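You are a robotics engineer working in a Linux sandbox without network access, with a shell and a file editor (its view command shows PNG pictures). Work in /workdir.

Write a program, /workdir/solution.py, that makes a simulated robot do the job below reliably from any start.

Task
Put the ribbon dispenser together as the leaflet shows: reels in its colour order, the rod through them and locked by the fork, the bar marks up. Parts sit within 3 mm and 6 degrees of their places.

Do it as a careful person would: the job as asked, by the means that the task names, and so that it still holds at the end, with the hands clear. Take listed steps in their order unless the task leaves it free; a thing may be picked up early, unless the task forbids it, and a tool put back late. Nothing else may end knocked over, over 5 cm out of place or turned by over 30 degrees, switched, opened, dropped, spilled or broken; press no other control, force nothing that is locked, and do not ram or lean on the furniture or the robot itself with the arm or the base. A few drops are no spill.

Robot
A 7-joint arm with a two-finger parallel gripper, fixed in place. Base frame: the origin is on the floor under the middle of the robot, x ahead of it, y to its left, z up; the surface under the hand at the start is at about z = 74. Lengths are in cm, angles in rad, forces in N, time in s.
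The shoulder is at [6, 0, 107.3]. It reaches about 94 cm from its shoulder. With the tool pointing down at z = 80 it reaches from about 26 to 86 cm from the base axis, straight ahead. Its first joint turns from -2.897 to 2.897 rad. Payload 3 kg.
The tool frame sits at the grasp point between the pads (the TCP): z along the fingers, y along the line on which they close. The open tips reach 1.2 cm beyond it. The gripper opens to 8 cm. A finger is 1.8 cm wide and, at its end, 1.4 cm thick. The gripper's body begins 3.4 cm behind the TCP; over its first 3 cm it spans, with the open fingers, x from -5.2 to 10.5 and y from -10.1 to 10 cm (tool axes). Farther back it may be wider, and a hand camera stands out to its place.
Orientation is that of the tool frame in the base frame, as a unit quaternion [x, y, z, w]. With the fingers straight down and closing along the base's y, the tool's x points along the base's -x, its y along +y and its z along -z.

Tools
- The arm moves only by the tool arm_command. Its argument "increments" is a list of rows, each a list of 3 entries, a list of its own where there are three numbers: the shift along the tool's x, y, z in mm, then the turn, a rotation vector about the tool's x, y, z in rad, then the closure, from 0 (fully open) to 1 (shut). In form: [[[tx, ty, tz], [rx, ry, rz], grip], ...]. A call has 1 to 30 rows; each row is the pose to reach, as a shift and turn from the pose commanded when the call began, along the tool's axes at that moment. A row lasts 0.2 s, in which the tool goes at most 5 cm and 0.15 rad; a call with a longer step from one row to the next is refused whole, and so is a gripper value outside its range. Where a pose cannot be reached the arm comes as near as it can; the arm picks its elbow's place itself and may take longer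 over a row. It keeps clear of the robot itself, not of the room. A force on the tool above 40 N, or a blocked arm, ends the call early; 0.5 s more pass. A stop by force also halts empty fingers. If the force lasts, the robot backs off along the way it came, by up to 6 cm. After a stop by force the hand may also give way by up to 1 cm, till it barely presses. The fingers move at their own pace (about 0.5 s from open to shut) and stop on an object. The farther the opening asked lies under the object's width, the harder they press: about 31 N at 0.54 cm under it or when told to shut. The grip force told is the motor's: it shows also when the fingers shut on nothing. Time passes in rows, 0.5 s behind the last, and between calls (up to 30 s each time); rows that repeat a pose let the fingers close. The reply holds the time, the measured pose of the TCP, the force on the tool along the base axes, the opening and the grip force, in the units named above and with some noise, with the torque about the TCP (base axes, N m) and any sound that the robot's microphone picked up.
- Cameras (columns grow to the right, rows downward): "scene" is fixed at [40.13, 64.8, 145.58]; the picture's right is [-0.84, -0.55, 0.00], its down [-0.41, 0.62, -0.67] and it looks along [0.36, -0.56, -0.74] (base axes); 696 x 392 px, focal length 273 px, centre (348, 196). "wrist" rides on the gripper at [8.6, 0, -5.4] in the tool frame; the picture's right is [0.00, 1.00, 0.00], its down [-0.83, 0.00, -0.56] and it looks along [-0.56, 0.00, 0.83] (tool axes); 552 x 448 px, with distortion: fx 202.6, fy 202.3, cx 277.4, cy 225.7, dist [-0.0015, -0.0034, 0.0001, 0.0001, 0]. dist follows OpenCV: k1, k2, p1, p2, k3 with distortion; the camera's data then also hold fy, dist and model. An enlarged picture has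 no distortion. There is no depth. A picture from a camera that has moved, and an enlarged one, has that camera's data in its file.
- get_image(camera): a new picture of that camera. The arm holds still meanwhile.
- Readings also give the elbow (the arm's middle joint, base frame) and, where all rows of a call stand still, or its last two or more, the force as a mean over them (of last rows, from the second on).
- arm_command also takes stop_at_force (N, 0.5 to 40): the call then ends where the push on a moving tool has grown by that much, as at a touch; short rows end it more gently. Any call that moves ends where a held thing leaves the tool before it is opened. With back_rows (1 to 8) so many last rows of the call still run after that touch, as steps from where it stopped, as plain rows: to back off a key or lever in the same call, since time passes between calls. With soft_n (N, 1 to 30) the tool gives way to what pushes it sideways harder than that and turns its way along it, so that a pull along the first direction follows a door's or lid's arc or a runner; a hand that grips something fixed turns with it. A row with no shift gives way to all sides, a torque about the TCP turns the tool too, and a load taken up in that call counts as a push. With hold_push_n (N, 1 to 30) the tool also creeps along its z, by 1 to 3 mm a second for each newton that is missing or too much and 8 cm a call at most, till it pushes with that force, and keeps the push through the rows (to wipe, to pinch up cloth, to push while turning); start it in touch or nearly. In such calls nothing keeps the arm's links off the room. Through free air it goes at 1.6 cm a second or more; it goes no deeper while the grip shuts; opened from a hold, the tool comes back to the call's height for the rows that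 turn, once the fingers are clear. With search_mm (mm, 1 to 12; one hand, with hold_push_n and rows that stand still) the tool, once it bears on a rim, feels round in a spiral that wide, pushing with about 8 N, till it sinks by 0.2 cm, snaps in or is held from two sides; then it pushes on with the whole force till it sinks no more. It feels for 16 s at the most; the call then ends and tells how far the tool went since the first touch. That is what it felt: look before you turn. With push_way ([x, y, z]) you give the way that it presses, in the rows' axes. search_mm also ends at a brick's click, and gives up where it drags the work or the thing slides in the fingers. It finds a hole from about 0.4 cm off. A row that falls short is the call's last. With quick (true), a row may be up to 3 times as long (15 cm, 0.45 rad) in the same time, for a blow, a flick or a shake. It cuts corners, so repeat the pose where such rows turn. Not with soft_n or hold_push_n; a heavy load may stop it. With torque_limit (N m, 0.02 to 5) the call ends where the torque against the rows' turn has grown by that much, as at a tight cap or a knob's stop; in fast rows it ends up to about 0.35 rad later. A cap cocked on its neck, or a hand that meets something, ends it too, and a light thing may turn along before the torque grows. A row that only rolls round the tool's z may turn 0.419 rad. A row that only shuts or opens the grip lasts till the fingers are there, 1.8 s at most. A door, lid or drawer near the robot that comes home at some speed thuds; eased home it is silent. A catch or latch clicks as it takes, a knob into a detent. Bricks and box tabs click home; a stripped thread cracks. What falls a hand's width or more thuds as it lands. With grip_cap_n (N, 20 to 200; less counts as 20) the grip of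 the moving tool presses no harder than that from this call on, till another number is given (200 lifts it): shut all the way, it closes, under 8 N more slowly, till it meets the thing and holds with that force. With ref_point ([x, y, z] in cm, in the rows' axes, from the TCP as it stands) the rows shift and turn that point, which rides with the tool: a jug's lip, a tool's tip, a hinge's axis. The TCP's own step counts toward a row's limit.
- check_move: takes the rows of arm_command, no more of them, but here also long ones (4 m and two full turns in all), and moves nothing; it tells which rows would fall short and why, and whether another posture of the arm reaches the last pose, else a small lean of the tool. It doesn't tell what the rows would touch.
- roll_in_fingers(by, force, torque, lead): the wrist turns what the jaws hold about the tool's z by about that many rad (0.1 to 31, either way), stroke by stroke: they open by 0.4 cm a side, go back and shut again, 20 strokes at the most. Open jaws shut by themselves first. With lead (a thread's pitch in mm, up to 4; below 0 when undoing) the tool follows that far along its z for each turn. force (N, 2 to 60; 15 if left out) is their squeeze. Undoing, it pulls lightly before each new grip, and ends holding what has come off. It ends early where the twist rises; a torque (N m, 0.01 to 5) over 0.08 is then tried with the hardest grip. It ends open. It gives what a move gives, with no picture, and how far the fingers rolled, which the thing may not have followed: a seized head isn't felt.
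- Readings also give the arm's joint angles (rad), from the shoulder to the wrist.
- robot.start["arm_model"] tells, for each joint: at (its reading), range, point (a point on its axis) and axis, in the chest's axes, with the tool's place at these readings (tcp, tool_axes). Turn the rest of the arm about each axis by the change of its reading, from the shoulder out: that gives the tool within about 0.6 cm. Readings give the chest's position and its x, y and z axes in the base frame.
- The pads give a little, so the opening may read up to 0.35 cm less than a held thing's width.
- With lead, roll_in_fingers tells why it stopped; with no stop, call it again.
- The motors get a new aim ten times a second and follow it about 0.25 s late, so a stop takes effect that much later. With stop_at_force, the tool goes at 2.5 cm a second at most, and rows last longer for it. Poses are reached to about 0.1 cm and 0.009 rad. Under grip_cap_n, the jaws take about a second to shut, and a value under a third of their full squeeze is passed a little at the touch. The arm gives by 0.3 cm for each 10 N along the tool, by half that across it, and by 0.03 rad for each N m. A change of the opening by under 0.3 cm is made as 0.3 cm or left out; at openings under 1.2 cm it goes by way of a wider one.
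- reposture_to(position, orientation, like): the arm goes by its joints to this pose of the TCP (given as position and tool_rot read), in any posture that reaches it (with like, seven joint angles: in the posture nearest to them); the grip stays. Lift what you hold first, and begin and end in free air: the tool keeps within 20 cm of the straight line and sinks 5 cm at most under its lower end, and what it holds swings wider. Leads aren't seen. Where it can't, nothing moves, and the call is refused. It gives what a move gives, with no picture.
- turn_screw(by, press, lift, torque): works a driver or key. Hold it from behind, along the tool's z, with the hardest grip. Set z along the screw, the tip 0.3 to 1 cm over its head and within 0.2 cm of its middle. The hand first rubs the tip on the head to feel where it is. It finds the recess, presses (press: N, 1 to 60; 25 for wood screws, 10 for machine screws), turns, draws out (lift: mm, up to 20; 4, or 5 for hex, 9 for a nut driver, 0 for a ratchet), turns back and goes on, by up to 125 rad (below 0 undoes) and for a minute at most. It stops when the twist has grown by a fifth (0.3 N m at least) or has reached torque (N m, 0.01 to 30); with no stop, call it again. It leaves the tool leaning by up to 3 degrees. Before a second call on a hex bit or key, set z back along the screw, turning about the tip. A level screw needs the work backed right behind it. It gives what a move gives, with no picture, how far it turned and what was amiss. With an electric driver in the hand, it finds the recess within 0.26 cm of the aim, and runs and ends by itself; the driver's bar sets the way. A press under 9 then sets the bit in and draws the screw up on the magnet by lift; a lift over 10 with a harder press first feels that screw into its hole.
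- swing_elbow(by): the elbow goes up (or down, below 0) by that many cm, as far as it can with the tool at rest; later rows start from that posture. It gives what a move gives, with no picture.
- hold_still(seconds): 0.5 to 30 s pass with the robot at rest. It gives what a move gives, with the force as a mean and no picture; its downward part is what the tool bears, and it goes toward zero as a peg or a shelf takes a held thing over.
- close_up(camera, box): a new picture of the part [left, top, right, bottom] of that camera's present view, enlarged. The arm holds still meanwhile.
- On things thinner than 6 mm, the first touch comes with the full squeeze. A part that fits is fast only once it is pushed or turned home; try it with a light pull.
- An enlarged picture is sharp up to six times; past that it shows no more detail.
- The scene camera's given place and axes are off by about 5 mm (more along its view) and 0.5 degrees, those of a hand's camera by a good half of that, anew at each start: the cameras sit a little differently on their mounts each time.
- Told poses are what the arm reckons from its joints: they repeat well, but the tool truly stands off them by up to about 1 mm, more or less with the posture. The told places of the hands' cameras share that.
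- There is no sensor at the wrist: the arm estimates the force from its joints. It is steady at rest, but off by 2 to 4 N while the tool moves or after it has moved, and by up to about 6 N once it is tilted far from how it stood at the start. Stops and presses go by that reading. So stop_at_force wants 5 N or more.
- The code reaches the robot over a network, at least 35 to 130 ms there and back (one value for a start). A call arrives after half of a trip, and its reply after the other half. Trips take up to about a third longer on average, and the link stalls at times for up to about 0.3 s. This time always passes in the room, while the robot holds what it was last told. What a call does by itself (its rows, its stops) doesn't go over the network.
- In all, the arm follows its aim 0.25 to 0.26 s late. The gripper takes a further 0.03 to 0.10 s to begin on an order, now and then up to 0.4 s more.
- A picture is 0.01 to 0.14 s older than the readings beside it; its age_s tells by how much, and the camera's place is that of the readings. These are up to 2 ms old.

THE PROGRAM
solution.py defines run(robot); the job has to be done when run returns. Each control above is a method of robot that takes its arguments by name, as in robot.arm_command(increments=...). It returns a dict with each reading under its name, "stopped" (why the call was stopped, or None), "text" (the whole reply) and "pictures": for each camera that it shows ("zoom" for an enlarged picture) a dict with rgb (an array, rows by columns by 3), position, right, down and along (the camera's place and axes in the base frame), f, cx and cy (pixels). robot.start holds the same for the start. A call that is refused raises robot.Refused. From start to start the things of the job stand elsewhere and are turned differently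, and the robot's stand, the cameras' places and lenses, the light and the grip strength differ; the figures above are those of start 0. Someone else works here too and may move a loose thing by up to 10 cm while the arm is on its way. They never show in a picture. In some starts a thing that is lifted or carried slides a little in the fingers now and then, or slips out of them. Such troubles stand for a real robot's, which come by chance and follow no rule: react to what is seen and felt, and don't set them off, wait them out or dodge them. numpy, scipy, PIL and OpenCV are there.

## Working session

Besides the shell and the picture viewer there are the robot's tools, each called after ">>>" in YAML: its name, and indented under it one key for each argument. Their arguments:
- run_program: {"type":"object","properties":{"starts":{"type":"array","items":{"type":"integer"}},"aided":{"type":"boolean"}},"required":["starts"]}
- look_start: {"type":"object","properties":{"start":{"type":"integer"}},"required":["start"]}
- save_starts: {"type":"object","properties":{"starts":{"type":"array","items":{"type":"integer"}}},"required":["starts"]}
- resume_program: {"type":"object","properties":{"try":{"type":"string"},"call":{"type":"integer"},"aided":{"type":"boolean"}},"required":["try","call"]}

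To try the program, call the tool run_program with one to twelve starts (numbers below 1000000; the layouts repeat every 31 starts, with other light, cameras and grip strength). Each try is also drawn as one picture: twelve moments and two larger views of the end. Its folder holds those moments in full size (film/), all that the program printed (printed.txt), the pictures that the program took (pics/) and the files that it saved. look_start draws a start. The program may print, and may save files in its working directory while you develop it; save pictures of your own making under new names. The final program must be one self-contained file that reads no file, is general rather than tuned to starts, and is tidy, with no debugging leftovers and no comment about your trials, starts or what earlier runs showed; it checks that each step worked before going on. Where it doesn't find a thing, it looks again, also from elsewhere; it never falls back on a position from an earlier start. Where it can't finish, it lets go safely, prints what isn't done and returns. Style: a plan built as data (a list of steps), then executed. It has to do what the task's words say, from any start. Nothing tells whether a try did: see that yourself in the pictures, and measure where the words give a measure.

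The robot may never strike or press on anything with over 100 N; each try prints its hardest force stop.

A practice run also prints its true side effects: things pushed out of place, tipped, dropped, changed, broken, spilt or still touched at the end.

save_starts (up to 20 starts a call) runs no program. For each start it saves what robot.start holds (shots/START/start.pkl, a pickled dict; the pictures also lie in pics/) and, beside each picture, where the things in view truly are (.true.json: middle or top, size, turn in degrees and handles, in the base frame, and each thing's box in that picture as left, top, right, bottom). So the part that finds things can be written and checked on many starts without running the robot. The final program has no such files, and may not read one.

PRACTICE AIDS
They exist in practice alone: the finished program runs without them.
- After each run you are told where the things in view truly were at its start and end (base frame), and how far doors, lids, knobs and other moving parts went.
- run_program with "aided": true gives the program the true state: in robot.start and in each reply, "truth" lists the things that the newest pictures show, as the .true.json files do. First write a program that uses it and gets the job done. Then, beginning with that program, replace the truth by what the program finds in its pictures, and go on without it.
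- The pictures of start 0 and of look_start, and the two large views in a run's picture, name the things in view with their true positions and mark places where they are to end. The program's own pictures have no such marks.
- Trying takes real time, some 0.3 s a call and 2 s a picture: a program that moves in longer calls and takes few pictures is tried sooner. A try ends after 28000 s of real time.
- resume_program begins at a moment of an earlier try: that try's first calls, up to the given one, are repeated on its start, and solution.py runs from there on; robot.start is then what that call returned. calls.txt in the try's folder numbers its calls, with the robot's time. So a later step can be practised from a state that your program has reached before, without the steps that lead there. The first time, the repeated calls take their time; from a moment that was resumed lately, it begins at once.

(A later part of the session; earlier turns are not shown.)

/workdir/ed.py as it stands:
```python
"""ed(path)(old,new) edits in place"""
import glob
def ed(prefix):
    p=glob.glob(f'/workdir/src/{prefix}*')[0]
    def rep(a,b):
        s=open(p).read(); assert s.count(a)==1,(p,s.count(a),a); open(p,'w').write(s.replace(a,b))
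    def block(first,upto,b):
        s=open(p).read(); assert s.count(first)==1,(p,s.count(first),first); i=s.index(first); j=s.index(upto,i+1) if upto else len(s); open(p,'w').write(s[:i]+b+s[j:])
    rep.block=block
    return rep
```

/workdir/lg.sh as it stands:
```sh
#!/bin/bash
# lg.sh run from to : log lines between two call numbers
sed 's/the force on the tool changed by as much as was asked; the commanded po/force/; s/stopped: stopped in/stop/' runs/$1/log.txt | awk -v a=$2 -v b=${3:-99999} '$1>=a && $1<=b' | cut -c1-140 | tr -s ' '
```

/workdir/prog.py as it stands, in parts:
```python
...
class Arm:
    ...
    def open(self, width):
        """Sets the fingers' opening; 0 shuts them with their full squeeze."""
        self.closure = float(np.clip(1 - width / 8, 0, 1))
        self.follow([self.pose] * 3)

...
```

```bash
cd /workdir && python3 - <<'E'
from ed import ed
r=ed('40')
r('''        """Shuts the fingers on a thing of about this width, meeting it gently."""
        for stage in (width + 0.4, width - 0.1, 0):
            self.open(stage)
''','''        """Shuts the fingers on a thing of about this width; a wide one is met gently."""
        if width > 2:
            self.open(width - 0.3)
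        self.open(0)
''')
E
cat src/60_fit.py
```

```text
# ---------------------------------------------------------------------------------- fitting

def agreement_table():
    """How much each colour seen (column) speaks for each colour expected (row)."""
    index = COLOURS.index
    table = np.full((len(COLOURS), len(COLOURS) + 2), -0.5, np.float32)
    table[:, UNKNOWN], table[index("slate")], table[index("ink")] = -0.1, 0.0, 1.0
    table[:, index("wood")], table[:, UNSEEN] = -1.0, 0.0
    np.fill_diagonal(table, 1.0)
    in_shade_or_glare = {"walnut": {"black": 0.3, "grey": -0.1, "pale": -0.2},
                         "slate": {"black": 0.3, "grey": 0.5},
                         "pale": {"black": -0.05, "grey": 0.6},
                         "black": {"grey": 0.5},
                         "ink": {"pale": -2.0},
                         "glossy red": {"red": 1.0, "pink": 0.1, "walnut": -0.2}}
    for expected, worths in in_shade_or_glare.items():
        table[index(expected), list(map(index, worths))] = list(worths.values())
    return table


AGREEMENT = agreement_table()
LEVEL = np.array([3, 3, 0.004, 1e-4, 1e-4, 0.3])   # how far a pose may be off: cm, then rad
LOOSE = np.array([1, 1, 1, 0.3, 0.3, 0.3])
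IN_HAND = np.array([0.4, 0.08, 0.4, 0.02, 0.15, 0.02])   # along the tool's axes


@dataclass
class Support:
    """How much of what should show of a thing does show: lengths of edge, or areas."""
    met: float
    due: float

    @property
    def share(self):
        return self.met / max(self.due, 1e-6)


def eye_of(view, pose):
    return moved(inverse(pose), view.eye[:3, 3])


def in_sight(points, view, things):
    """Which points are in the picture and hidden by none of the things."""
    sight = view.at(view.open_pixels, view.project(points)[0], False)
    for thing in things:
        if sight.any():
            local = moved(inverse(thing.pose), points[sight])
            sight[sight] = ~thing.shape.hides(local, eye_of(view, thing.pose))
    return sight


def colour_match(thing, views, others):
    """How much of the thing's visible faces has its colours."""
    points, normals, colours, area = thing.shape.skin
    good = bad = 0.0
    for view in views:
        facing = np.sum(unit(eye_of(view, thing.pose) - points) * normals, 1).clip(0) * area
        placed = moved(thing.pose, points)
        facing *= in_sight(placed, view, [thing, *others])
        pixels = view.project(placed)[0]
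        worth = np.max([AGREEMENT[colours, view.at(view.labels, pixels + slip, UNSEEN)]
                        for slip in ((0, 0), (1, 0), (-1, 0), (0, 1), (0, -1))], axis=0)
        good, bad = good + facing @ (worth > 0), bad + facing @ np.clip(-2 * worth, 0, 1)
    return Support(good, good + bad)


def marks_match(bar, views, others):
    """Up to 1 if the bar's marks show where its pose has them; down to -1 if that face is blank."""
    line = moved(bar.pose, np.linspace((-5.6, 0, 0.7), (5.6, 0, 0.7), 160))
    verdicts = [0.1 * bar.pose[2, 2]]
    for view in views:
        pixels, depths = view.project(line)
        shown = in_sight(line, view, [bar, *others]) & (view.f / depths > 7)
        if shown.sum() > 40 and unit(eye_of(view, bar.pose))[2] > 0.3:
            tone = view.at(view.rgb[..., :2].mean(2), pixels[shown], 0)
            ripple = np.median(np.abs(tone - ndimage.gaussian_filter1d(tone, 4))) / tone.mean()
            verdicts.append(np.clip(np.log2(ripple / 0.025 + 1e-6), -1, 1))
    return np.mean(verdicts)


def account_for(view, world, skip=()):
    """The pixels whose colours the room and the known things explain, and those things' depths."""
    whitish = AGREEMENT[COLOURS.index("pale")][view.labels] > 0
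    explained = whitish & ~world.on_table(view.ground(world.table_top), 0.3)
    nearest = np.full(explained.shape, np.inf)
    for thing in world.placed(skip):
        if thing.shape.colours:
            depths = view.depths(thing)
            cover = cv2.dilate(np.uint8(depths < np.inf), np.ones((3, 3), np.uint8)) > 0
            explained |= cover & (AGREEMENT[thing.shape.colours] >= 0.5).any(0)[view.labels]
            nearest = np.minimum(nearest, depths) if thing.kind else nearest
    return explained, nearest


class Search:
    """Finds poses at which a thing would give the colours that some pictures show."""

    def __init__(self, thing, views, world):
        self.kind, self.views, self.world = thing.kind, views, world
        self.random = np.random.default_rng(0)
        points, normals, colours, area = thing.shape.skin
        self.points, self.normals, self.area = points[::2], normals[::2], 2 * area
        self.colours, self.layers = np.unique(colours[::2], return_inverse=True)
        skip = [thing, *world.riders(thing)]
        self.explained, self.depths = zip(*(account_for(view, world, skip) for view in views))

    def evidence(self, colour):
        """For each picture, how much each pixel speaks for the thing having this colour there."""
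        return [np.minimum(AGREEMENT[colour][view.labels], ~explained)
                for view, explained in zip(self.views, self.explained)]

    def spots(self, count=3):
        """The likeliest places on the table, by the thing's telling colour."""
        axis = np.arange(-100.0, 101.0)
        grid = np.dstack([*np.meshgrid(axis, axis), np.full((201, 201), self.world.table_top + 2)])
        shows = sum(view.at(evidence.clip(0) ** 3, view.project(grid)[0], 0) for view, evidence
                    in zip(self.views, self.evidence(COLOURS.index(self.kind.tell))))
        size = 4.0 if self.kind.level else 1.2
        allowed = self.world.on_table(grid, -1) & (np.hypot(grid[..., 0], grid[..., 1]) < 96)
        heat = ndimage.gaussian_filter(shows * allowed, size)
        peaks = (heat == ndimage.maximum_filter(heat, int(2 * size + 3))) & (heat > 0.03)
        return grid[peaks][np.argsort(-heat[peaks])[:count]]

    def guesses(self, spot, rest, count=1200):
        """Poses in which the thing could rest in one way near a spot; with None, could lean."""
        kind, random = self.kind, self.random
        poses = np.tile(SAME if rest is None else rest, (count, 1, 1))
        turns = random.normal(size=(count, 4)) * (1 if rest is None else (0, 0, 1, 1))
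        poses[:, :3, :3] = Rotation.from_quat(turns).as_matrix() @ poses[:, :3, :3]
        places = spot + random.normal(size=(count, 3)) * (2.0 if kind.level else 0.8)
        poses[:, :2, 3] = (places - poses[:, :3, :3] @ kind.anchor)[:, :2]
        poses[:, 2, 3] = self.world.table_top - (poses[:, 2, :3] @ kind.shape.corners.T).min(1)
        if not kind.level:
            poses[:, 2, 3] += random.choice((0, 0, 0, 0.6, 0.6, 1.4, 2, 3.2, 5.4), count)
        return poses

    def best(self, guesses):
        """The best score and its pose, bred from the best of some guesses."""
        kind, guesses = self.kind, np.array(guesses)
        rotations = guesses[:, :3, :3]
        anchors = guesses[:, :3, 3] + rotations @ kind.anchor
        tilting = 0.0 if kind.level else 1.0
        spread = np.r_[1, 1, tilting, np.array([tilting, tilting, 1]) / kind.shape.radius]
        coarse, fine = (self._maps(blur, anchors.mean(0)) for blur in (0.5, 0.12))
        brood = 1
        for maps, kept, size in [(coarse, 40, 0.7), (coarse, 30, 0.5), (coarse, 20, 0.4),
                                 (fine, 12, 0.3), (fine, 8, 0.2), (fine, 4, 0.12), (fine, 2, 0.07),
                                 (fine, 1, 0.0)]:
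            positions = anchors - rotations @ kind.anchor
            scores = self._scores(rotations, positions, maps).reshape(-1, brood)
            winners = scores.argmax(1) + brood * np.arange(len(scores))
            brood = 25
            parents = np.repeat(winners[np.argsort(-scores.max(1))[:kept]], brood)
            steps = self.random.normal(size=(len(parents), 6)) * spread * size
            steps[::brood] = 0
            rotations = Rotation.from_rotvec(steps[:, 3:]).as_matrix() @ rotations[parents]
            anchors = anchors[parents] + steps[:, :3]
            corners = (kind.shape.corners - kind.anchor) @ rotations.transpose(0, 2, 1)
            sunk = self.world.depth(corners + anchors[:, None]).max(1)
            anchors[:, 2] += tilting * (sunk - 0.25).clip(0)
        return scores.max(), make_pose(anchors[0] - rotations[0] @ kind.anchor, rotations[0])

    def _maps(self, blur, place):
        widths = [blur * view.f / np.linalg.norm(view.eye[:3, 3] - place) for view in self.views]
        return [np.array([cv2.GaussianBlur(layer, (0, 0), width) for layer in layers])
                for width, *layers in zip(widths, *map(self.evidence, self.colours))]

    def _scores(self, rotations, positions, maps):
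        scores = np.zeros(len(positions))
        points = np.float32(self.points @ rotations.transpose(0, 2, 1) + positions[:, None])
        for view, layers, nearest in zip(self.views, maps, self.depths):
            toward = np.einsum("nij,ni->nj", rotations, unit(view.eye[:3, 3] - positions))
            pixels, depths = view.project(points)
            column, row = np.moveaxis(np.int32(pixels + 0.5), -1, 0)
            inside = (column >= 0) & (row >= 0) & (column < view.size[0]) & (row < view.size[1])
            row, column = row * inside, column * inside
            in_front = depths < nearest[row, column] + 0.5
            shown = (toward @ self.normals.T).clip(0) * inside * in_front
            scores += np.sum(shown * layers[self.layers, row, column], 1)
        return scores * self.area


@dataclass
class Edges:
    """Points of a model's edges, each with the edges in the picture that lie across from it."""
    points: np.ndarray      # in the base frame
    ways: np.ndarray        # the direction in which a shift of the point shows
    offsets: np.ndarray     # how far that way the picture's edges lie, in cm
    strengths: np.ndarray
    blur: np.ndarray        # how exactly they can be told, in cm
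    weights: np.ndarray
    swells: np.ndarray      # how far that way the point goes if what isn't crisp looks thicker

    @classmethod
    def seen(cls, thing, view, others, reach):
        points, tangents, first, second, lengths, crisp = thing.shape.outline
        rays = unit(eye_of(view, thing.pose) - points)
        one, two = np.sum(first * rays, 1), np.sum(second * rays, 1)
        bend = np.sum(first * second, 1)
        keep = np.where((bend > 0.85) & (bend < 0.9999), one * two < 0, np.maximum(one, two) > 0.12)
        points, tangents = moved(thing.pose, points), tangents @ thing.pose[:3, :3].T
        keep[keep] = in_sight(points[keep], view, [thing, *others])
        points, tangents, crisp = points[keep], tangents[keep], crisp[keep]
        outward = (first + second)[keep] @ thing.pose[:3, :3].T
        pixels, depths = view.project(points)
        along = unit(view.project(points + 0.01 * tangents)[0] - pixels)
        across = along[:, ::-1] * (-1, 1)
        slant = -np.sum(across * (pixels - view.middle), 1, keepdims=True) / view.f
        ways = np.c_[across, slant] @ view.eye[:3, :3].T
        scale = view.f / depths * np.linalg.norm(ways, axis=1)
        sideways = np.linalg.norm(np.cross(tangents, unit(points - view.eye[:3, 3])), axis=1)
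        places, strengths = cls._crossings(view, pixels, along, across, reach * scale + 2)
        return cls(points, unit(ways), places / scale[:, None], strengths,
                   np.hypot(0.7 / scale, 0.015), lengths[keep] * sideways * (0.25 + 0.75 * crisp),
                   (1 - crisp) * np.sign(np.sum(ways * outward, 1)))

    @staticmethod
    def _crossings(view, pixels, along, across, reach):
        """The five strongest steps in colour along a short line through each pixel."""
        if len(pixels) == 0:
            return np.zeros((0, 5)), np.zeros((0, 5))
        widest = min(int(reach.max()) + 5, 70)
        places = np.arange(-widest, widest + 1.0)
        lines = pixels[:, None] + places[:, None] * across[:, None]
        profile = sum(cv2.remap(view.tones, np.float32(lines + side * along[:, None]), None,
                                cv2.INTER_LINEAR, borderMode=cv2.BORDER_REPLICATE)
                      for side in (-3, -1.5, 0, 1.5, 3)) / 5
        slope = np.linalg.norm(profile[:, 2:] - profile[:, :-2], axis=2)
        left, middle, right = slope[:, :-2], slope[:, 1:-1], slope[:, 2:]
        places = places[2:-2] + 0.5 * (left - right) / np.minimum(left - 2 * middle + right, -1e-6)
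        peaks = (middle > left) & (middle >= right) & (np.abs(places) < reach[:, None])
        peaks &= view.at(view.open_pixels, lines[:, 2:-2], False)
        strengths = peaks * middle ** 2 / (middle ** 2 + 0.035 ** 2)
        best = np.argsort(-strengths, axis=1)[:, :5]
        return np.take_along_axis(places * peaks, best, 1), np.take_along_axis(strengths, best, 1)

    @classmethod
    def joined(cls, parts):
        return cls(*(np.concatenate(column) for column in zip(*(vars(p).values() for p in parts))))

    def slopes(self, pivot):
        """How the points' offsets change with a shift of the thing, and a turn about a pivot."""
        return np.c_[self.ways, np.cross(self.points - pivot, self.ways)]

    def settle(self, slopes, steps, prior, expected, widths):
        """Improves some trial steps side by side; gives the best, and how its edges are met."""
        for width in widths:
            blur = np.hypot(self.blur, width)
            misses = self.offsets - (steps @ slopes.T)[..., None]
            pulls = self.strengths * np.exp(-0.5 * (misses / blur[:, None]) ** 2)
            met = pulls.sum(2)
            aims = np.sum(pulls * self.offsets, 2) / np.maximum(met, 1e-9)
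            trust = met / (met + 0.15) * self.weights / blur ** 2
            normal = (trust[..., None] * slopes).transpose(0, 2, 1) @ slopes + prior
            steps = np.linalg.solve(normal, ((trust * aims) @ slopes + prior @ expected)[..., None])
            steps = steps[..., 0]
        worth = pulls.max(2) @ self.weights
        strain = np.sum((steps - expected) @ prior * (steps - expected), 1)
        best = np.argmax(worth - 0.5 * strain)
        return steps[best], Support(worth[best], self.weights.sum())


def align(thing, views, others, spread, reach=0.5, axes=np.eye(3)):
    """Moves a thing's model onto its edges in the pictures; tells how they are met.

    Its pose is taken to be off by about spread, a shift and a turn along these axes."""
    frame, spread = block_diag(axes, axes, 1), np.r_[spread, 0.05]
    prior = frame @ np.diag(spread ** -2.0) @ frame.T
    start = thing.pose @ shift(*thing.shape.centre)
    scatter = np.minimum(spread, np.repeat([1, 1 / thing.shape.radius, 0], (3, 3, 1)) * reach / 2)
    scattered = np.random.default_rng(0).normal(size=(40, 7)) * scatter @ frame.T
    steps = np.r_[np.zeros((1, 7)), scattered]
    for far, widths in [(1, (0.3, 0.2, 0.12, 0.08, 0.05, 0)), (1 / 2, (0.06, 0.03, 0, 0)),
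                        (1 / 3, (0, 0, 0))]:
        edges = Edges.joined([Edges.seen(thing, view, others, far * reach) for view in views])
        expected = np.r_[step_between(thing.pose @ shift(*thing.shape.centre), start), 0]
        step, met = edges.settle(np.c_[edges.slopes(thing.centre), edges.swells], steps, prior,
                                 expected, np.multiply(widths, reach))
        thing.pose, steps = nudged(thing.pose, step[:6], thing.centre), np.zeros((1, 7))
    return met


def support(thing, views, others):
    """How well a thing's edges are met as it stands."""
    edges = Edges.joined([Edges.seen(thing, view, others, 0.2) for view in views])
    misses = edges.offsets / np.hypot(edges.blur, 0.03)[:, None]
    return Support((edges.strengths * np.exp(-0.5 * misses ** 2)).max(1) @ edges.weights,
                   edges.weights.sum())


def calibrate(camera, thing, views):
    """Finds how the camera sits on its mount, from pictures of a level thing from all sides.

    The thing is fitted to each picture alone, and then to all at once with the camera free."""
    start, centre, apparent = thing.pose, shift(*thing.shape.centre), []
    for view in views:
        for reach in (2.4, 1.2, 0.6):
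            align(thing, [view], [], (1, 1, 0.5, 0.006, 0.006, 0.03), reach)
        apparent.append(step_between(start @ centre, thing.pose @ centre))
        thing.pose = start
    prior = np.diag(np.r_[3, 3, 0.02, 1e-4, 1e-4, 0.3, 0.1, 0.1, 0.1, 0.002, 0.002, 0.002] ** -2.0)
    for reach in (None, 0.5, 0.3, 0.15, 0.1):
        parts = [Edges.seen(thing, view, [], reach or 0.1) for view in views]
        edges = Edges.joined(parts)
        own = [-part.slopes(view.eye[:3, 3]) @ np.kron(np.eye(2), view.eye[:3, :3])
               for part, view in zip(parts, views)]
        slopes = np.c_[edges.slopes(thing.centre), np.vstack(own)]
        expected = np.r_[step_between(thing.pose, start), -step_between(SAME, camera.error)]
        if reach:
            step, _ = edges.settle(slopes, np.zeros((1, 12)), prior, expected,
                                   reach * np.array([0.3, 0.2, 0.15, 0.1, 0.05, 0, 0]))
        else:
            shown = np.concatenate([part.slopes(thing.centre) @ step
                                    for part, step in zip(parts, apparent)])
            step = np.linalg.solve(slopes.T @ slopes + prior / 100, slopes.T @ shown)
        thing.pose = nudged(thing.pose, step[:6], thing.centre)
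        camera.error = camera.error @ nudged(SAME, step[6:])
    return min(support(thing, [view], []).share for view in views)
```

```bash
cd /workdir && cat src/70_look.py
```

```text
# ---------------------------------------------------------------------------------- looking

GLIMPSED, SEEN, PLAIN = 0.015, 0.11, 0.33  # how well a thing fits: from afar, near by, past doubt


class Lookout:
    """Takes the camera where it is needed, and keeps the world up to date with what it sees."""

    def __init__(self, world, arm, camera):
        self.world, self.arm, self.camera = world, arm, camera
        self.overviews = [camera.first]
        self.rounds = 0
        self.misled = False   # the dispenser seemed to have been moved, but had not

    def stand_off(self, target, distance, yaw, aim=20.0, tilt=0.0, unlike=()):
        """Puts the camera at a distance from a point, looking along about this yaw.

        The point then lies aim degrees from the tool's axis, and is seen from another side
        than in the views that it is to be unlike."""
        def stray(choice):
            return abs(choice[0]) + 1.5 * choice[1] + 2 * choice[2] + 6 * choice[3]

        choices = itertools.product(range(-160, 181, 20), (0, 15), (0, 15, 30), (0, 6, 12))
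        for veer, slant, lean, back in sorted(choices, key=stray):
            sight = turn("y", -min(aim + slant, 45))[:3, 2] * (distance + back)
            tool = tool_down(target, yaw + veer, tilt + lean) @ shift(*(-sight - MOUNT[:3, 3]))
            ray = unit(target - (tool @ MOUNT)[:3, 3])
            if all(ray @ unit(target - view.eye[:3, 3]) < 0.9 for view in unlike) \
                    and self.arm.hand_room(tool) > 1.5:
                joints = self.arm.posture(tool)
                if joints is not None:
                    self.arm.travel(tool, joints)
                    if self.arm.opening < 7 and not self.world.held:
                        self.arm.open(8)
                    return
        raise Trouble("there is no place to look from")

    # The table as a whole

    def overview(self):
        """Looks over as much of the table as the arm can reach, each time from other places."""
        world = self.world
        distance, reach, turned = [(38, 62, 0), (32, 66, 12), (34, 50, 6)][self.rounds % 3]
        targets = [moved(turn("z", bearing), (reach, 0, world.table_top))
                   for bearing in np.arange(-180, 180, 24) + turned]
        views = [] if self.rounds else self.overviews

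        def is_off(point):   # the table may go on behind what stands on it
            return not any(world.on_table(point * (part, part, 1), 8) for part in (1, 0.85, 0.7))

        while True:
            if not self.rounds:
                self.map_table()
            targets.sort(key=lambda point: (is_off(point), apart(shift(*point), self.arm.pose)[0]))
            if is_off(targets[0]):
                break
            target = targets.pop(0)
            with suppress(Trouble):
                self.stand_off(target, distance, heading(target), aim=25)
                views.append(self.camera.take())
        self.overviews, self.rounds = views or self.overviews, self.rounds + 1

    def map_table(self):
        """Sets the table, and the walls at its right end and its back."""
        world = self.world
        frame, (front, right), (back, left) = TableMap(self.overviews, world.table_top).rectangle()
        frame = raised(frame, world.table_top)
        world.add(Thing("table", Shape([box((front, back), (right, left), (-4, 0))]), frame))
        walls = [box((-60, back), (right - 30, right - 0.7), (-74, 150)),
                 box((back, back + 30), (right, left + 60), (-74, 150))]
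        world.add(Thing("walls", Shape(walls), frame, berth=0.3))
        world.hub = moved(frame, (45, max(0, right + 45), 0))

    def map_clutter(self):
        """Takes whatever else stands on the table for a tall block."""
        world = self.world
        world.things.pop("clutter", None)
        table = TableMap(self.overviews, world.table_top)
        points = table.points[table.seen & ~table.shows("wood") & world.on_table(table.points, 1)]
        strange = np.zeros(len(points), bool)
        for view in self.overviews:
            unexplained = view.open_pixels & ~account_for(view, world)[0]
            strange |= view.at(unexplained, view.project(points)[0], False)
        for thing in world.known():
            strange &= thing.gap(points + 0.3 * Z) > 1
        blocks = [prism(2, (0, 23), outline, "ink") for outline in table.patches(points[strange])]
        if blocks:
            world.add(Thing("clutter", Shape(blocks), shift(z=world.table_top)))

    def take_stock(self, things):
        """Finds these things in the overviews, the large ones first."""
        for thing in things:
            thing.pose = None
        large = [thing for thing in things if thing.kind.level]
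        for thing in large:
            self.locate(thing, self.overviews, GLIMPSED)
        if large:
            self.map_clutter()
        for thing in things:
            if thing not in large:
                self.locate(thing, self.overviews, GLIMPSED)

    def calibrate(self):
        """Learns how the camera sits, from slanted pictures of the dispenser."""
        dispenser, views = self.world["dispenser"], []
        self.find(dispenser)
        for yaw, tilt, aim in [(-90, 25, 15), (0, -20, 42), (90, 25, 15), (180, -20, 42)]:
            self.stand_off(dispenser.centre, 21, heading(dispenser.centre) + yaw, aim, tilt)
            views.append(self.camera.enlarge(moved(dispenser.pose, dispenser.shape.corners)))
        self.camera.offset = np.mean(self.camera.offsets, axis=0)
        if calibrate(self.camera, dispenser, views) < 0.45:
            self.camera.error = SAME
            raise Trouble("the pictures of the dispenser don't agree")
        self.camera.doubt = 0.12
        self.world.table_top = dispenser.pose[2, 3]
        self.map_table()

    def read_order(self):
        """The colours of the reels in the leaflet's view from above, from the fork's end on."""
        leaflet = self.world["leaflet"]
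        for yaw in (0, -25, 25):
            while leaflet.pose is None:
                self.find(leaflet)
            drawing = moved(leaflet.pose @ PLAN_VIEW, rectangle(18, 14, 0))
            self.stand_off(drawing.mean(0), 34, heading(leaflet.pose[:3, 1]) + yaw, aim=35, tilt=15)
            views = [self.camera.take(), self.camera.enlarge(drawing)]
            if self.fit(leaflet, views, 1.0) > SEEN:
                bands = [stations(np.array([x, -1.5, 0]), np.array([x, 1.5, 0]), 0.2)
                         for x in REEL_PLACES]
                frame = leaflet.pose @ PLAN_VIEW
                seen = [views[1].colours_at(moved(frame, band)) for band in bands]
                order = [colour for band in seen for colour in RIBBONS
                         if np.mean(band == COLOURS.index(colour)) > 0.6]
                if len(set(order)) == len(REEL_PLACES):
                    return order
        raise Trouble("the leaflet can't be read")

    # Single things

    def fit(self, thing, views, reach=0.6, looseness=1.0, shakes=0):
        """Aligns a thing with some pictures; tells how well it fits, from 0 to 1.

        Its twins are tried too, and so many poses near the best. It is rather taken to lie flat
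        or in its seat than nearly so."""
        world, kind, seat, trials = self.world, thing.kind, thing.seat, []
        others, start = world.known(thing), world.laid_flat(thing)[0] if kind.level else thing.pose

        def attempt(pose, spread, favour=1.0, axes=np.eye(3)):
            thing.pose = pose
            align(thing, views, others, spread, reach, axes)
            edges = align(thing, views, others, spread, 0.7 * reach, axes)
            merit = (edges.met - 0.3 * edges.due) * colour_match(thing, views, others).share ** 3
            if kind is BAR:
                unturned = thing.pose[:3, 2] @ start[:3, 2]
                merit *= 1 + 0.7 * marks_match(thing, views, others) + 0.03 * unturned
            trials.append((favour * merit * min(world.plausibility(thing), 1), edges, thing.pose))

        def best():
            return max(trials, key=lambda trial: trial[0])

        def starts():
            yield from (start @ twin for twin in kind.twins)
            for step in np.random.default_rng(0).normal(0, 0.6, (shakes, 6)):
                yield best()[2] @ nudged(SAME, step / np.repeat([1, thing.shape.radius], 3))

        for pose in starts():
            attempt(pose, LEVEL if kind.level else looseness * LOOSE)
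            flat, distance = world.laid_flat(thing)
            if distance < 1 and not kind.level:
                attempt(flat, 0.2 * LEVEL, 1.3)
        for thing.pose in [trial[2] for trial in trials] + [start]:
            if world.is_guided(thing, 1.3, 10):
                frame, favour = world["dispenser"].pose, {ROD: 2.5, DIVIDER: 1.8}.get(kind, 1.4)
                twins = zip(kind.twins, (1, 0.96)) if kind is DIVIDER else [(SAME, 1)]
                for out, (twin, odds) in itertools.product((world.misses(thing)[0], 0), twins):
                    attempt(frame @ seat.drawn_out(out) @ twin, seat.spread, odds * favour,
                            frame[:3, :3])
                break
        _, edges, thing.pose = best()
        return self.quality(thing, views, edges)

    def adjust(self, thing, views):
        """Aligns a thing whose pose is nearly right; tells how its edges are met."""
        spread = LEVEL if thing.kind.level or self.world.laid_flat(thing)[1] < 0.04 else LOOSE
        return align(thing, views, self.world.known(thing), 0.15 * spread, 0.4)

    def quality(self, thing, views, edges):
        colours = colour_match(thing, views, self.world.known(thing))
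        fit = (colours.due > 2) * edges.share ** 2 * colours.share ** 3
        return fit * self.world.plausibility(thing)

    def locate(self, thing, views, least=SEEN):
        """Searches some pictures for a thing; its pose is None if they don't show it."""
        best = 0.0, None
        for pose, looseness, likelihood in self._candidates(thing, views):
            if likelihood > best[0]:
                thing.pose = pose
                quality = self.fit(thing, views, 0.8, looseness)
                if quality > (SEEN if likelihood > 1 else least) and likelihood * quality > best[0]:
                    best = likelihood * quality, thing.pose
            if best[0] > PLAIN:
                break
        thing.pose = best[1]
        return thing.pose is not None

    def _candidates(self, thing, views):
        """Poses that a thing may have, each with how loosely it is known and how likely it is."""
        world, board, last = self.world, self.world["board"], thing.pose
        if last is not None:
            yield last, 0.3, 1.0
        elif thing.kind is DIVIDER and board.pose is not None:
            for rank, slot in enumerate(board.pose @ slot for slot in BOARD_SLOTS):
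                if all(other.gap(slot[None, :3, 3]) > 0.8 for other in world.known(thing, board)):
                    yield slot, 0.03, 100 * 0.4 ** rank
        search = Search(thing, views, world)
        if thing.kind is LEAFLET:
            table = world["table"]
            (front, right, _), (back, left, _) = table.shape.low, table.shape.high
            guesses = [[table.pose @ shift(x, y, 0) @ turn("z", -90)
                        for x in np.arange(front + 20, back - 10, 1.5)
                        for y in np.arange(right + 15, left - 15, 2.0)]]
        else:
            rests = thing.kind.rests + ([] if thing.kind.level else [None])
            guesses = [search.guesses(spot, rest) for spot in search.spots() for rest in rests]
        found = sorted(map(search.best, guesses), key=lambda result: -result[0])
        found = [(score, pose) for score, pose in found if score > 0 and all(
            np.linalg.norm(moved(pose, thing.shape.centre) - place) > 2 for place in thing.not_at)]
        yield from ((pose, 0.3, 0.95 * (score / found[0][0]) ** 2) for score, pose in found)

    def close_views(self, thing):
        """Two pictures from near a thing, from two sides that are never quite the same."""
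        centre, views = thing.centre, []
        sides = heading(centre) + np.array([-45, 45]) + self.arm.random.uniform(-20, 20)
        facing = heading(-self.arm.pose[:3, 0])
        for yaw in sorted(sides, key=lambda side: abs((side - facing + 180) % 360 - 180)):
            self.stand_off(centre, min(14 + 0.8 * thing.shape.radius, 30), yaw, 25, unlike=views)
            views.append(self.camera.take())
        return views

    def review(self, views, near):
        """Checks the loose things near another one against new pictures, and corrects them."""
        for thing in self.world.known(near):
            if thing.host is None and thing.gap(near.centre[None])[0] < 14:
                colours = colour_match(thing, views, self.world.known(thing))
                in_view = colours.due > 0.15 * len(views) * thing.shape.radius ** 2
                if in_view and colours.share < 0.5:
                    self.locate(thing, views)
                elif colours.share > 0.5:
                    self.adjust(thing, views)

    def find(self, thing):
        """Gets a thing's exact pose from close by; searches for it if it is not where it was."""
        world = self.world
        for _ in range(8):
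            if thing.pose is None:
                self.overview()
                self.take_stock([each for each in world.things.values()
                                 if each.kind and each.host is None and each is not world.held
                                 and (each.kind.tell == thing.kind.tell or self._is_gone(each))])
                continue
            centre, views = thing.centre, self.close_views(thing)
            self.review(views, thing)
            if not self.locate(thing, views, SEEN if self.camera.doubt < 0.2 else GLIMPSED):
                thing.not_at.append(centre)
            elif np.linalg.norm(thing.centre - centre) < 3:
                thing.not_at.clear()
                if not thing.kind.level:
                    self.fit(thing, views, 0.8, 0.5, shakes=12)
                return views
        thing.not_at.clear()
        raise Trouble(f"the {thing.name} is not to be found")

    def confirm(self, thing, views):
        """Looks closely from where the hand is, to see that a thing is still as views show it."""
        others, start = self.world.known(thing), thing.pose
        view = self.camera.enlarge(moved(thing.pose, 1.15 * thing.shape.corners))
        self.adjust(thing, [view, *views])
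        edges = support(thing, [view], others)
        if edges.share < 0.7 and self.quality(thing, [view], edges) < 0.7 * SEEN:
            thing.pose = start
            raise Trouble(f"the {thing.name} is no longer where it was")

    def check_grip(self, view, looseness=1.0):
        """Corrects the held thing's pose in the hand by a picture."""
        thing, tool, views = self.world.held, view.tool, [view.with_load()]
        thing.pose = tool @ self.world.grip
        spread = IN_HAND.clip(0, np.repeat([1, 2 / thing.shape.radius ** 2], 3))
        edges = align(thing, views, [], looseness * spread, 0.8 * looseness, tool[:3, :3])
        if edges.share < 0.7 and self.quality(thing, views, edges) < SEEN:
            raise Trouble(f"the {thing.name} doesn't lie in the hand as it should")
        self.world.grip = inverse(tool) @ thing.pose

    def check_dispenser(self, view):
        """Corrects the dispenser's pose by a picture; finds it anew if it seems to have moved."""
        dispenser = self.world["dispenser"]
        start, misled, self.misled = dispenser.pose, self.misled, False

        def is_unmoved():
            return np.dot(apart(start, dispenser.pose), (1, 0.2)) < 1

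        if misled or self.quality(dispenser, [view], self.adjust(dispenser, [view])) > PLAIN:
            return
        if not self.locate(dispenser, [view], SEEN / 2):
            dispenser.pose = start
        elif is_unmoved():
            return
        self.find(dispenser)
        self.misled = is_unmoved()
        raise Trouble("the dispenser had to be found anew")

    def _is_gone(self, thing):
        if thing.pose is None:
            return True
        colours = colour_match(thing, self.overviews, self.world.known(thing))
        return colours.due > 2 and colours.share < (0.85 if thing.kind.level else 0.55)
```

```bash
cd /workdir && cat dv.py && ./lg.sh 028_start71 530 680 | head -90
```

```text
"""offline helpers on collected data"""
import sys,pickle,glob,time,cv2,numpy as np
sys.path.insert(0,'/workdir')
import prog as P
from prog import *
from dev import show
np.set_printoptions(precision=3,suppress=True,linewidth=200)
STARTS=[0,1,3,4,6,7,10,11,12,13,14,19]
PAL=np.array([(200,158,102),(90,40,20),(90,120,140),(255,255,255),(100,100,100),(0,0,0),(0,0,0),(255,0,0),(255,0,0),(255,130,190),(255,255,0),(0,200,0),(0,60,255),(150,0,220),(128,128,128),(0,90,90)],np.uint8)
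class Data:
    def __init__(s,n):
        d=pickle.load(open(glob.glob(f'/workdir/runs/01[01]_start{n}/data.pkl')[0],'rb')); s.start=d['start']; s.truth=d['truth']; s.log=d['log']
        s.world=World(); s.arm=Arm(s,s.world); s.cam=Camera(s,s.arm); s.views=[]
        for tag,pic,op,pose,meas,q in s.log:
            v=View(pic,s.cam,op); v.tag=tag; v.cmd=pose; v.meas=meas; s.views.append(v)
    def tagged(s,*t): return [v for v in s.views if any(v.tag==x or (x.endswith('*') and v.tag.startswith(x[:-1])) for x in t)]
    def true(s,n): return [t for t in s.truth if n in t['name']]
def overlay(view,things,scale=1,crop=None,others=()):
    im=cv2.resize(view.rgb,None,fx=scale,fy=scale,interpolation=cv2.INTER_CUBIC); pts=[]
    for t in things:
        e=Edges.seen(t,view,[o for o in list(things)+list(others) if o is not t],.1); uv=(view.project(e.points)[0]+.5)*scale-.5; pts.append(uv)
        for u in uv: cv2.circle(im,(int(round(u[0]*16)),int(round(u[1]*16))),12,(0,255,255),-1,cv2.LINE_AA,4)
    if crop:
        c=(view.project(things[0].centre)[0]*scale).astype(int); x=int(np.clip(c[0]-crop//2,0,max(0,im.shape[1]-crop))); y=int(np.clip(c[1]-crop//2,0,max(0,im.shape[0]-crop))); im=im[y:y+crop,x:x+crop]
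    return im
def grid(z):
    a=np.arange(-110,130,1.); return np.dstack([*np.meshgrid(a,a),np.full((len(a),)*2,z)])
def calibrated(n):
    d=Data(n); d.cam.offset,d.cam.error,d.D=pickle.load(open('/workdir/cal.pkl','rb'))[n]; d.cam.doubt=0.15; return d
def true_pose(t,shape):
    p=shift(*t['centre'])@turn('z',t['yaw'])
    if t['tilt']==90: p=p@turn('y',90)
    return p@shift(*-shape.centre)
def balanced(v):
    wood=table_colour(v.rgb); cast=v.camera.wood; b=1.0 if wood is None else wood[:2].sum()/cast[:2].sum()
    return cv2.GaussianBlur(np.float32(v.rgb),(0,0),0.6)*WOOD_RGB/cast/b
def tune(factory,p,cases,steps=(.2,.1,.05),spread=LEVEL):
    """cases: list of [pose, views, others]; coordinate ascent on edges met"""
    def score(p,realign=False):
        sh=factory(**p); tot=0
        for c in cases:
            T=Thing('',sh,c[0])
            if realign: align(T,c[1],c[2],spread,.3); c[0]=T.pose
            e=Edges.joined([Edges.seen(T,v,c[2],.2) for v in c[1]])
            tot+=((e.strengths*np.exp(-.5*(e.offsets/np.hypot(e.blur,w)[:,None])**2)).max(1)-.1)@e.weights
        return tot
    for st in steps:
        w=st/3; best=score(p,True)
        for k in p:
            for sg in(1,-1):
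                while True:
                    q=dict(p); q[k]=round(q[k]+sg*st,3); s=score(q)
                    if s<=best: break
                    best,p=s,q
        print(round(best),p)
    return p
def terr(T,truth):
    name={'divi':'divider','disp':'n disp'}.get(T.name[:4],'n reel' if 'reel' in T.name else T.name)
    c=[t for t in truth if name in t['name']]
    if T.pose is None: return 99.
    if not c: return -1.
    return min(np.linalg.norm(T.centre-t['centre']) for t in c)
def stocked(n):
    d=calibrated(n); W=d.world; d.look=L=Lookout(W,d.arm,d.cam); L.overviews=[d.cam.first]+d.tagged('over'); L.map_table(); L.take_stock([t for t in W.things.values() if t.kind]); return d
def topmap(W,s=5):
    im=np.full((170*s,130*s,3),60,np.uint8)
    for t in sorted(W.placed(),key=lambda t:t.name!='table'):
        for so in t.shape.solids:
            p=moved(t.pose,so.corners); fill_hull(im,np.c_[p[:,0]+10,110-p[:,1]]*s,(PAL[COLOURS.index(so.colour)].tolist() if so.colour else (170,140,100) if t.name=='table' else (90,90,90)))
    cv2.circle(im,(10*s,110*s),85*s,(0,255,255),1); return im
_WORLDS=None
class FakeRobot:
    def __init__(s,start): s.start=start
def offline(n):
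    """world + arm from worlds.pkl (no pictures)"""
    global _WORLDS
    _WORLDS=_WORLDS or pickle.load(open('/workdir/worlds.pkl','rb'))
    st=pickle.load(open(f'/workdir/shots/{n}/start.pkl','rb')); W=World()
    for name,(pose,solids) in _WORLDS[n].items():
        if name in W.things: W[name].pose=pose
        else: W.add(Thing(name,Shape([Solid(c,'ink' if name=='clutter' else None) for c in solids]),pose,berth=.3 if name=='walls' else 0))
    t=W['table']; W.hub=moved(t.pose,(45,max(0,t.shape.low[1]+45),0)); W.table_top=t.pose[2,3]
    return W,Arm(FakeRobot(st),W)
class Run:
    """a logged try: R=Run('012_start10'); R.at(n) -> view, with R.world set as it was then"""
    def __init__(s,name):
        s.dir=f'/workdir/runs/{name}'; d=pickle.load(open(s.dir+'/snaps.pkl','rb')); s.snaps={x['n']:x for x in d['snaps']}
        s.start=pickle.load(open('/workdir/shots/0/start.pkl','rb')); s.world=W=World()
        for name,(pose,solids) in d['world'].items():
            if name not in W.things: W.add(Thing(name,Shape([Solid(c,'ink' if name=='clutter' else None) for c in solids]),pose,berth=.3 if name=='walls' else 0))
        t=W['table']; W.hub=moved(t.pose,(45,max(0,t.shape.low[1]+45),0)); W.table_top=t.pose[2,3]
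        s.arm=Arm(s,W); s.cam=Camera(s,s.arm); s.look=Lookout(W,s.arm,s.cam); s.cam.doubt=.12; s.planner=Planner(W,s.arm)
        last=d['snaps'][-1]; s.cam.error,s.cam.offset,s.cam.wood=last['error'],last['offset'],last['wood']
    def view(s,n):
        x=s.snaps[n]; f=sorted(glob.glob(f'{s.dir}/pics/*.png'),key=lambda f:int(f.split('/')[-1].split('_')[0]))[2+list(s.snaps).index(n)]; pic=dict(x['pic'],rgb=cv2.imread(f)[...,::-1].copy())
        return View(pic,s.cam,x['opening'],[moved(x['grip'],so.corners) for so in s.world[x['held']].shape.solids] if x['held'] else [])
    def at(s,n):
        x=s.snaps[n]; W=s.world
        for k,p in x['poses'].items(): W[k].host=None; W[k].pose=p
        for k in x['hosts']: W[k].ride_on(W['dispenser'])
        W.held=x['held'] and W[x['held']]; W.grip=x['grip']; s.arm.pose=x['pose']; s.arm.opening=x['opening']; s.truth=x['truth']; s.arm.joints=x.get('joints',s.arm.joints)
        return s.view(n)
def tile(ims,cols=2,path='/tmp/a.png'):
    h=max(i.shape[0] for i in ims); w=max(i.shape[1] for i in ims); ims=[np.pad(i,((0,h-i.shape[0]),(0,w-i.shape[1]),(0,0))) for i in ims]
    ims+=[ims[0]*0]*(-len(ims)%cols); cv2.imwrite(path,np.vstack([np.hstack(ims[k:k+cols]) for k in range(0,len(ims),cols)])[...,::-1])
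def seated(W):
    for k,s in build_seats(RIBBONS[:5]).items(): W[k].seat=s
 534 1010 find rod [39.18 47.54 78. ] err[-0.22 -0.26 -0.1 ] q0.48(e0.70)/2 [532, 534]
 534 1010 misses [5.02 0.03 0.15] [ 5.02 -0.03 -0.01]
 534 1010 _press
 542 1023 find dispenser [35.56 42.54 77.18] err[-0.04 0.04 -0.02] q0.48(e0.56)/4 [540, 542]
 542 1023 !! check_dispenser the dispenser had to be found anew
 542 1023 INSTALL rod
 546 1028 find rod [39.18 47.52 77.99] err[-0.22 -0.28 -0.11] q0.34(e0.60)/1 [544, 546]
 546 1028 misses [5.01 0.02 0.13] [ 5.01 -0.02 -0.01]
 546 1028 _press
 549 1034 disp [35.26 43.71 73.98] yaw 44.47 q0.45(e0.55)
 552 1045 INSTALL rod
 557 1052 not located rod q0.09(e0.69)/5 in [555, 557]
 565 1064 stock, missing []
 573 1082 not located rod q0.05(e0.42)/5 in [571, 573]
 579 1092 stock, missing []
 584 1102 not located rod q0.03(e0.32)/3 in [582, 584]
 592 1115 stock, missing []
 597 1127 !! find the rod is not to be found
 597 1127 INSTALL rod
 601 1136 not located rod q0.08(e0.60)/3 in [599, 601]
 609 1146 stock, missing []
 617 1166 not located rod q0.02(e0.36)/5 in [615, 617]
 623 1175 stock, missing []
 631 1192 not located rod q0.07(e0.63)/6 in [629, 631]
 639 1205 stock, missing []
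 639 1205 !! find the rod is not to be found
 639 1205 INSTALL rod
 647 1224 not located rod q0.09(e0.46)/7 in [645, 647]
 655 1236 stock, missing []
 664 1257 not located rod q0.05(e0.61)/6 in [662, 664]
 670 1266 stock, missing []
 674 1275 not located rod q0.00(e0.21)/1 in [672, 674]
```

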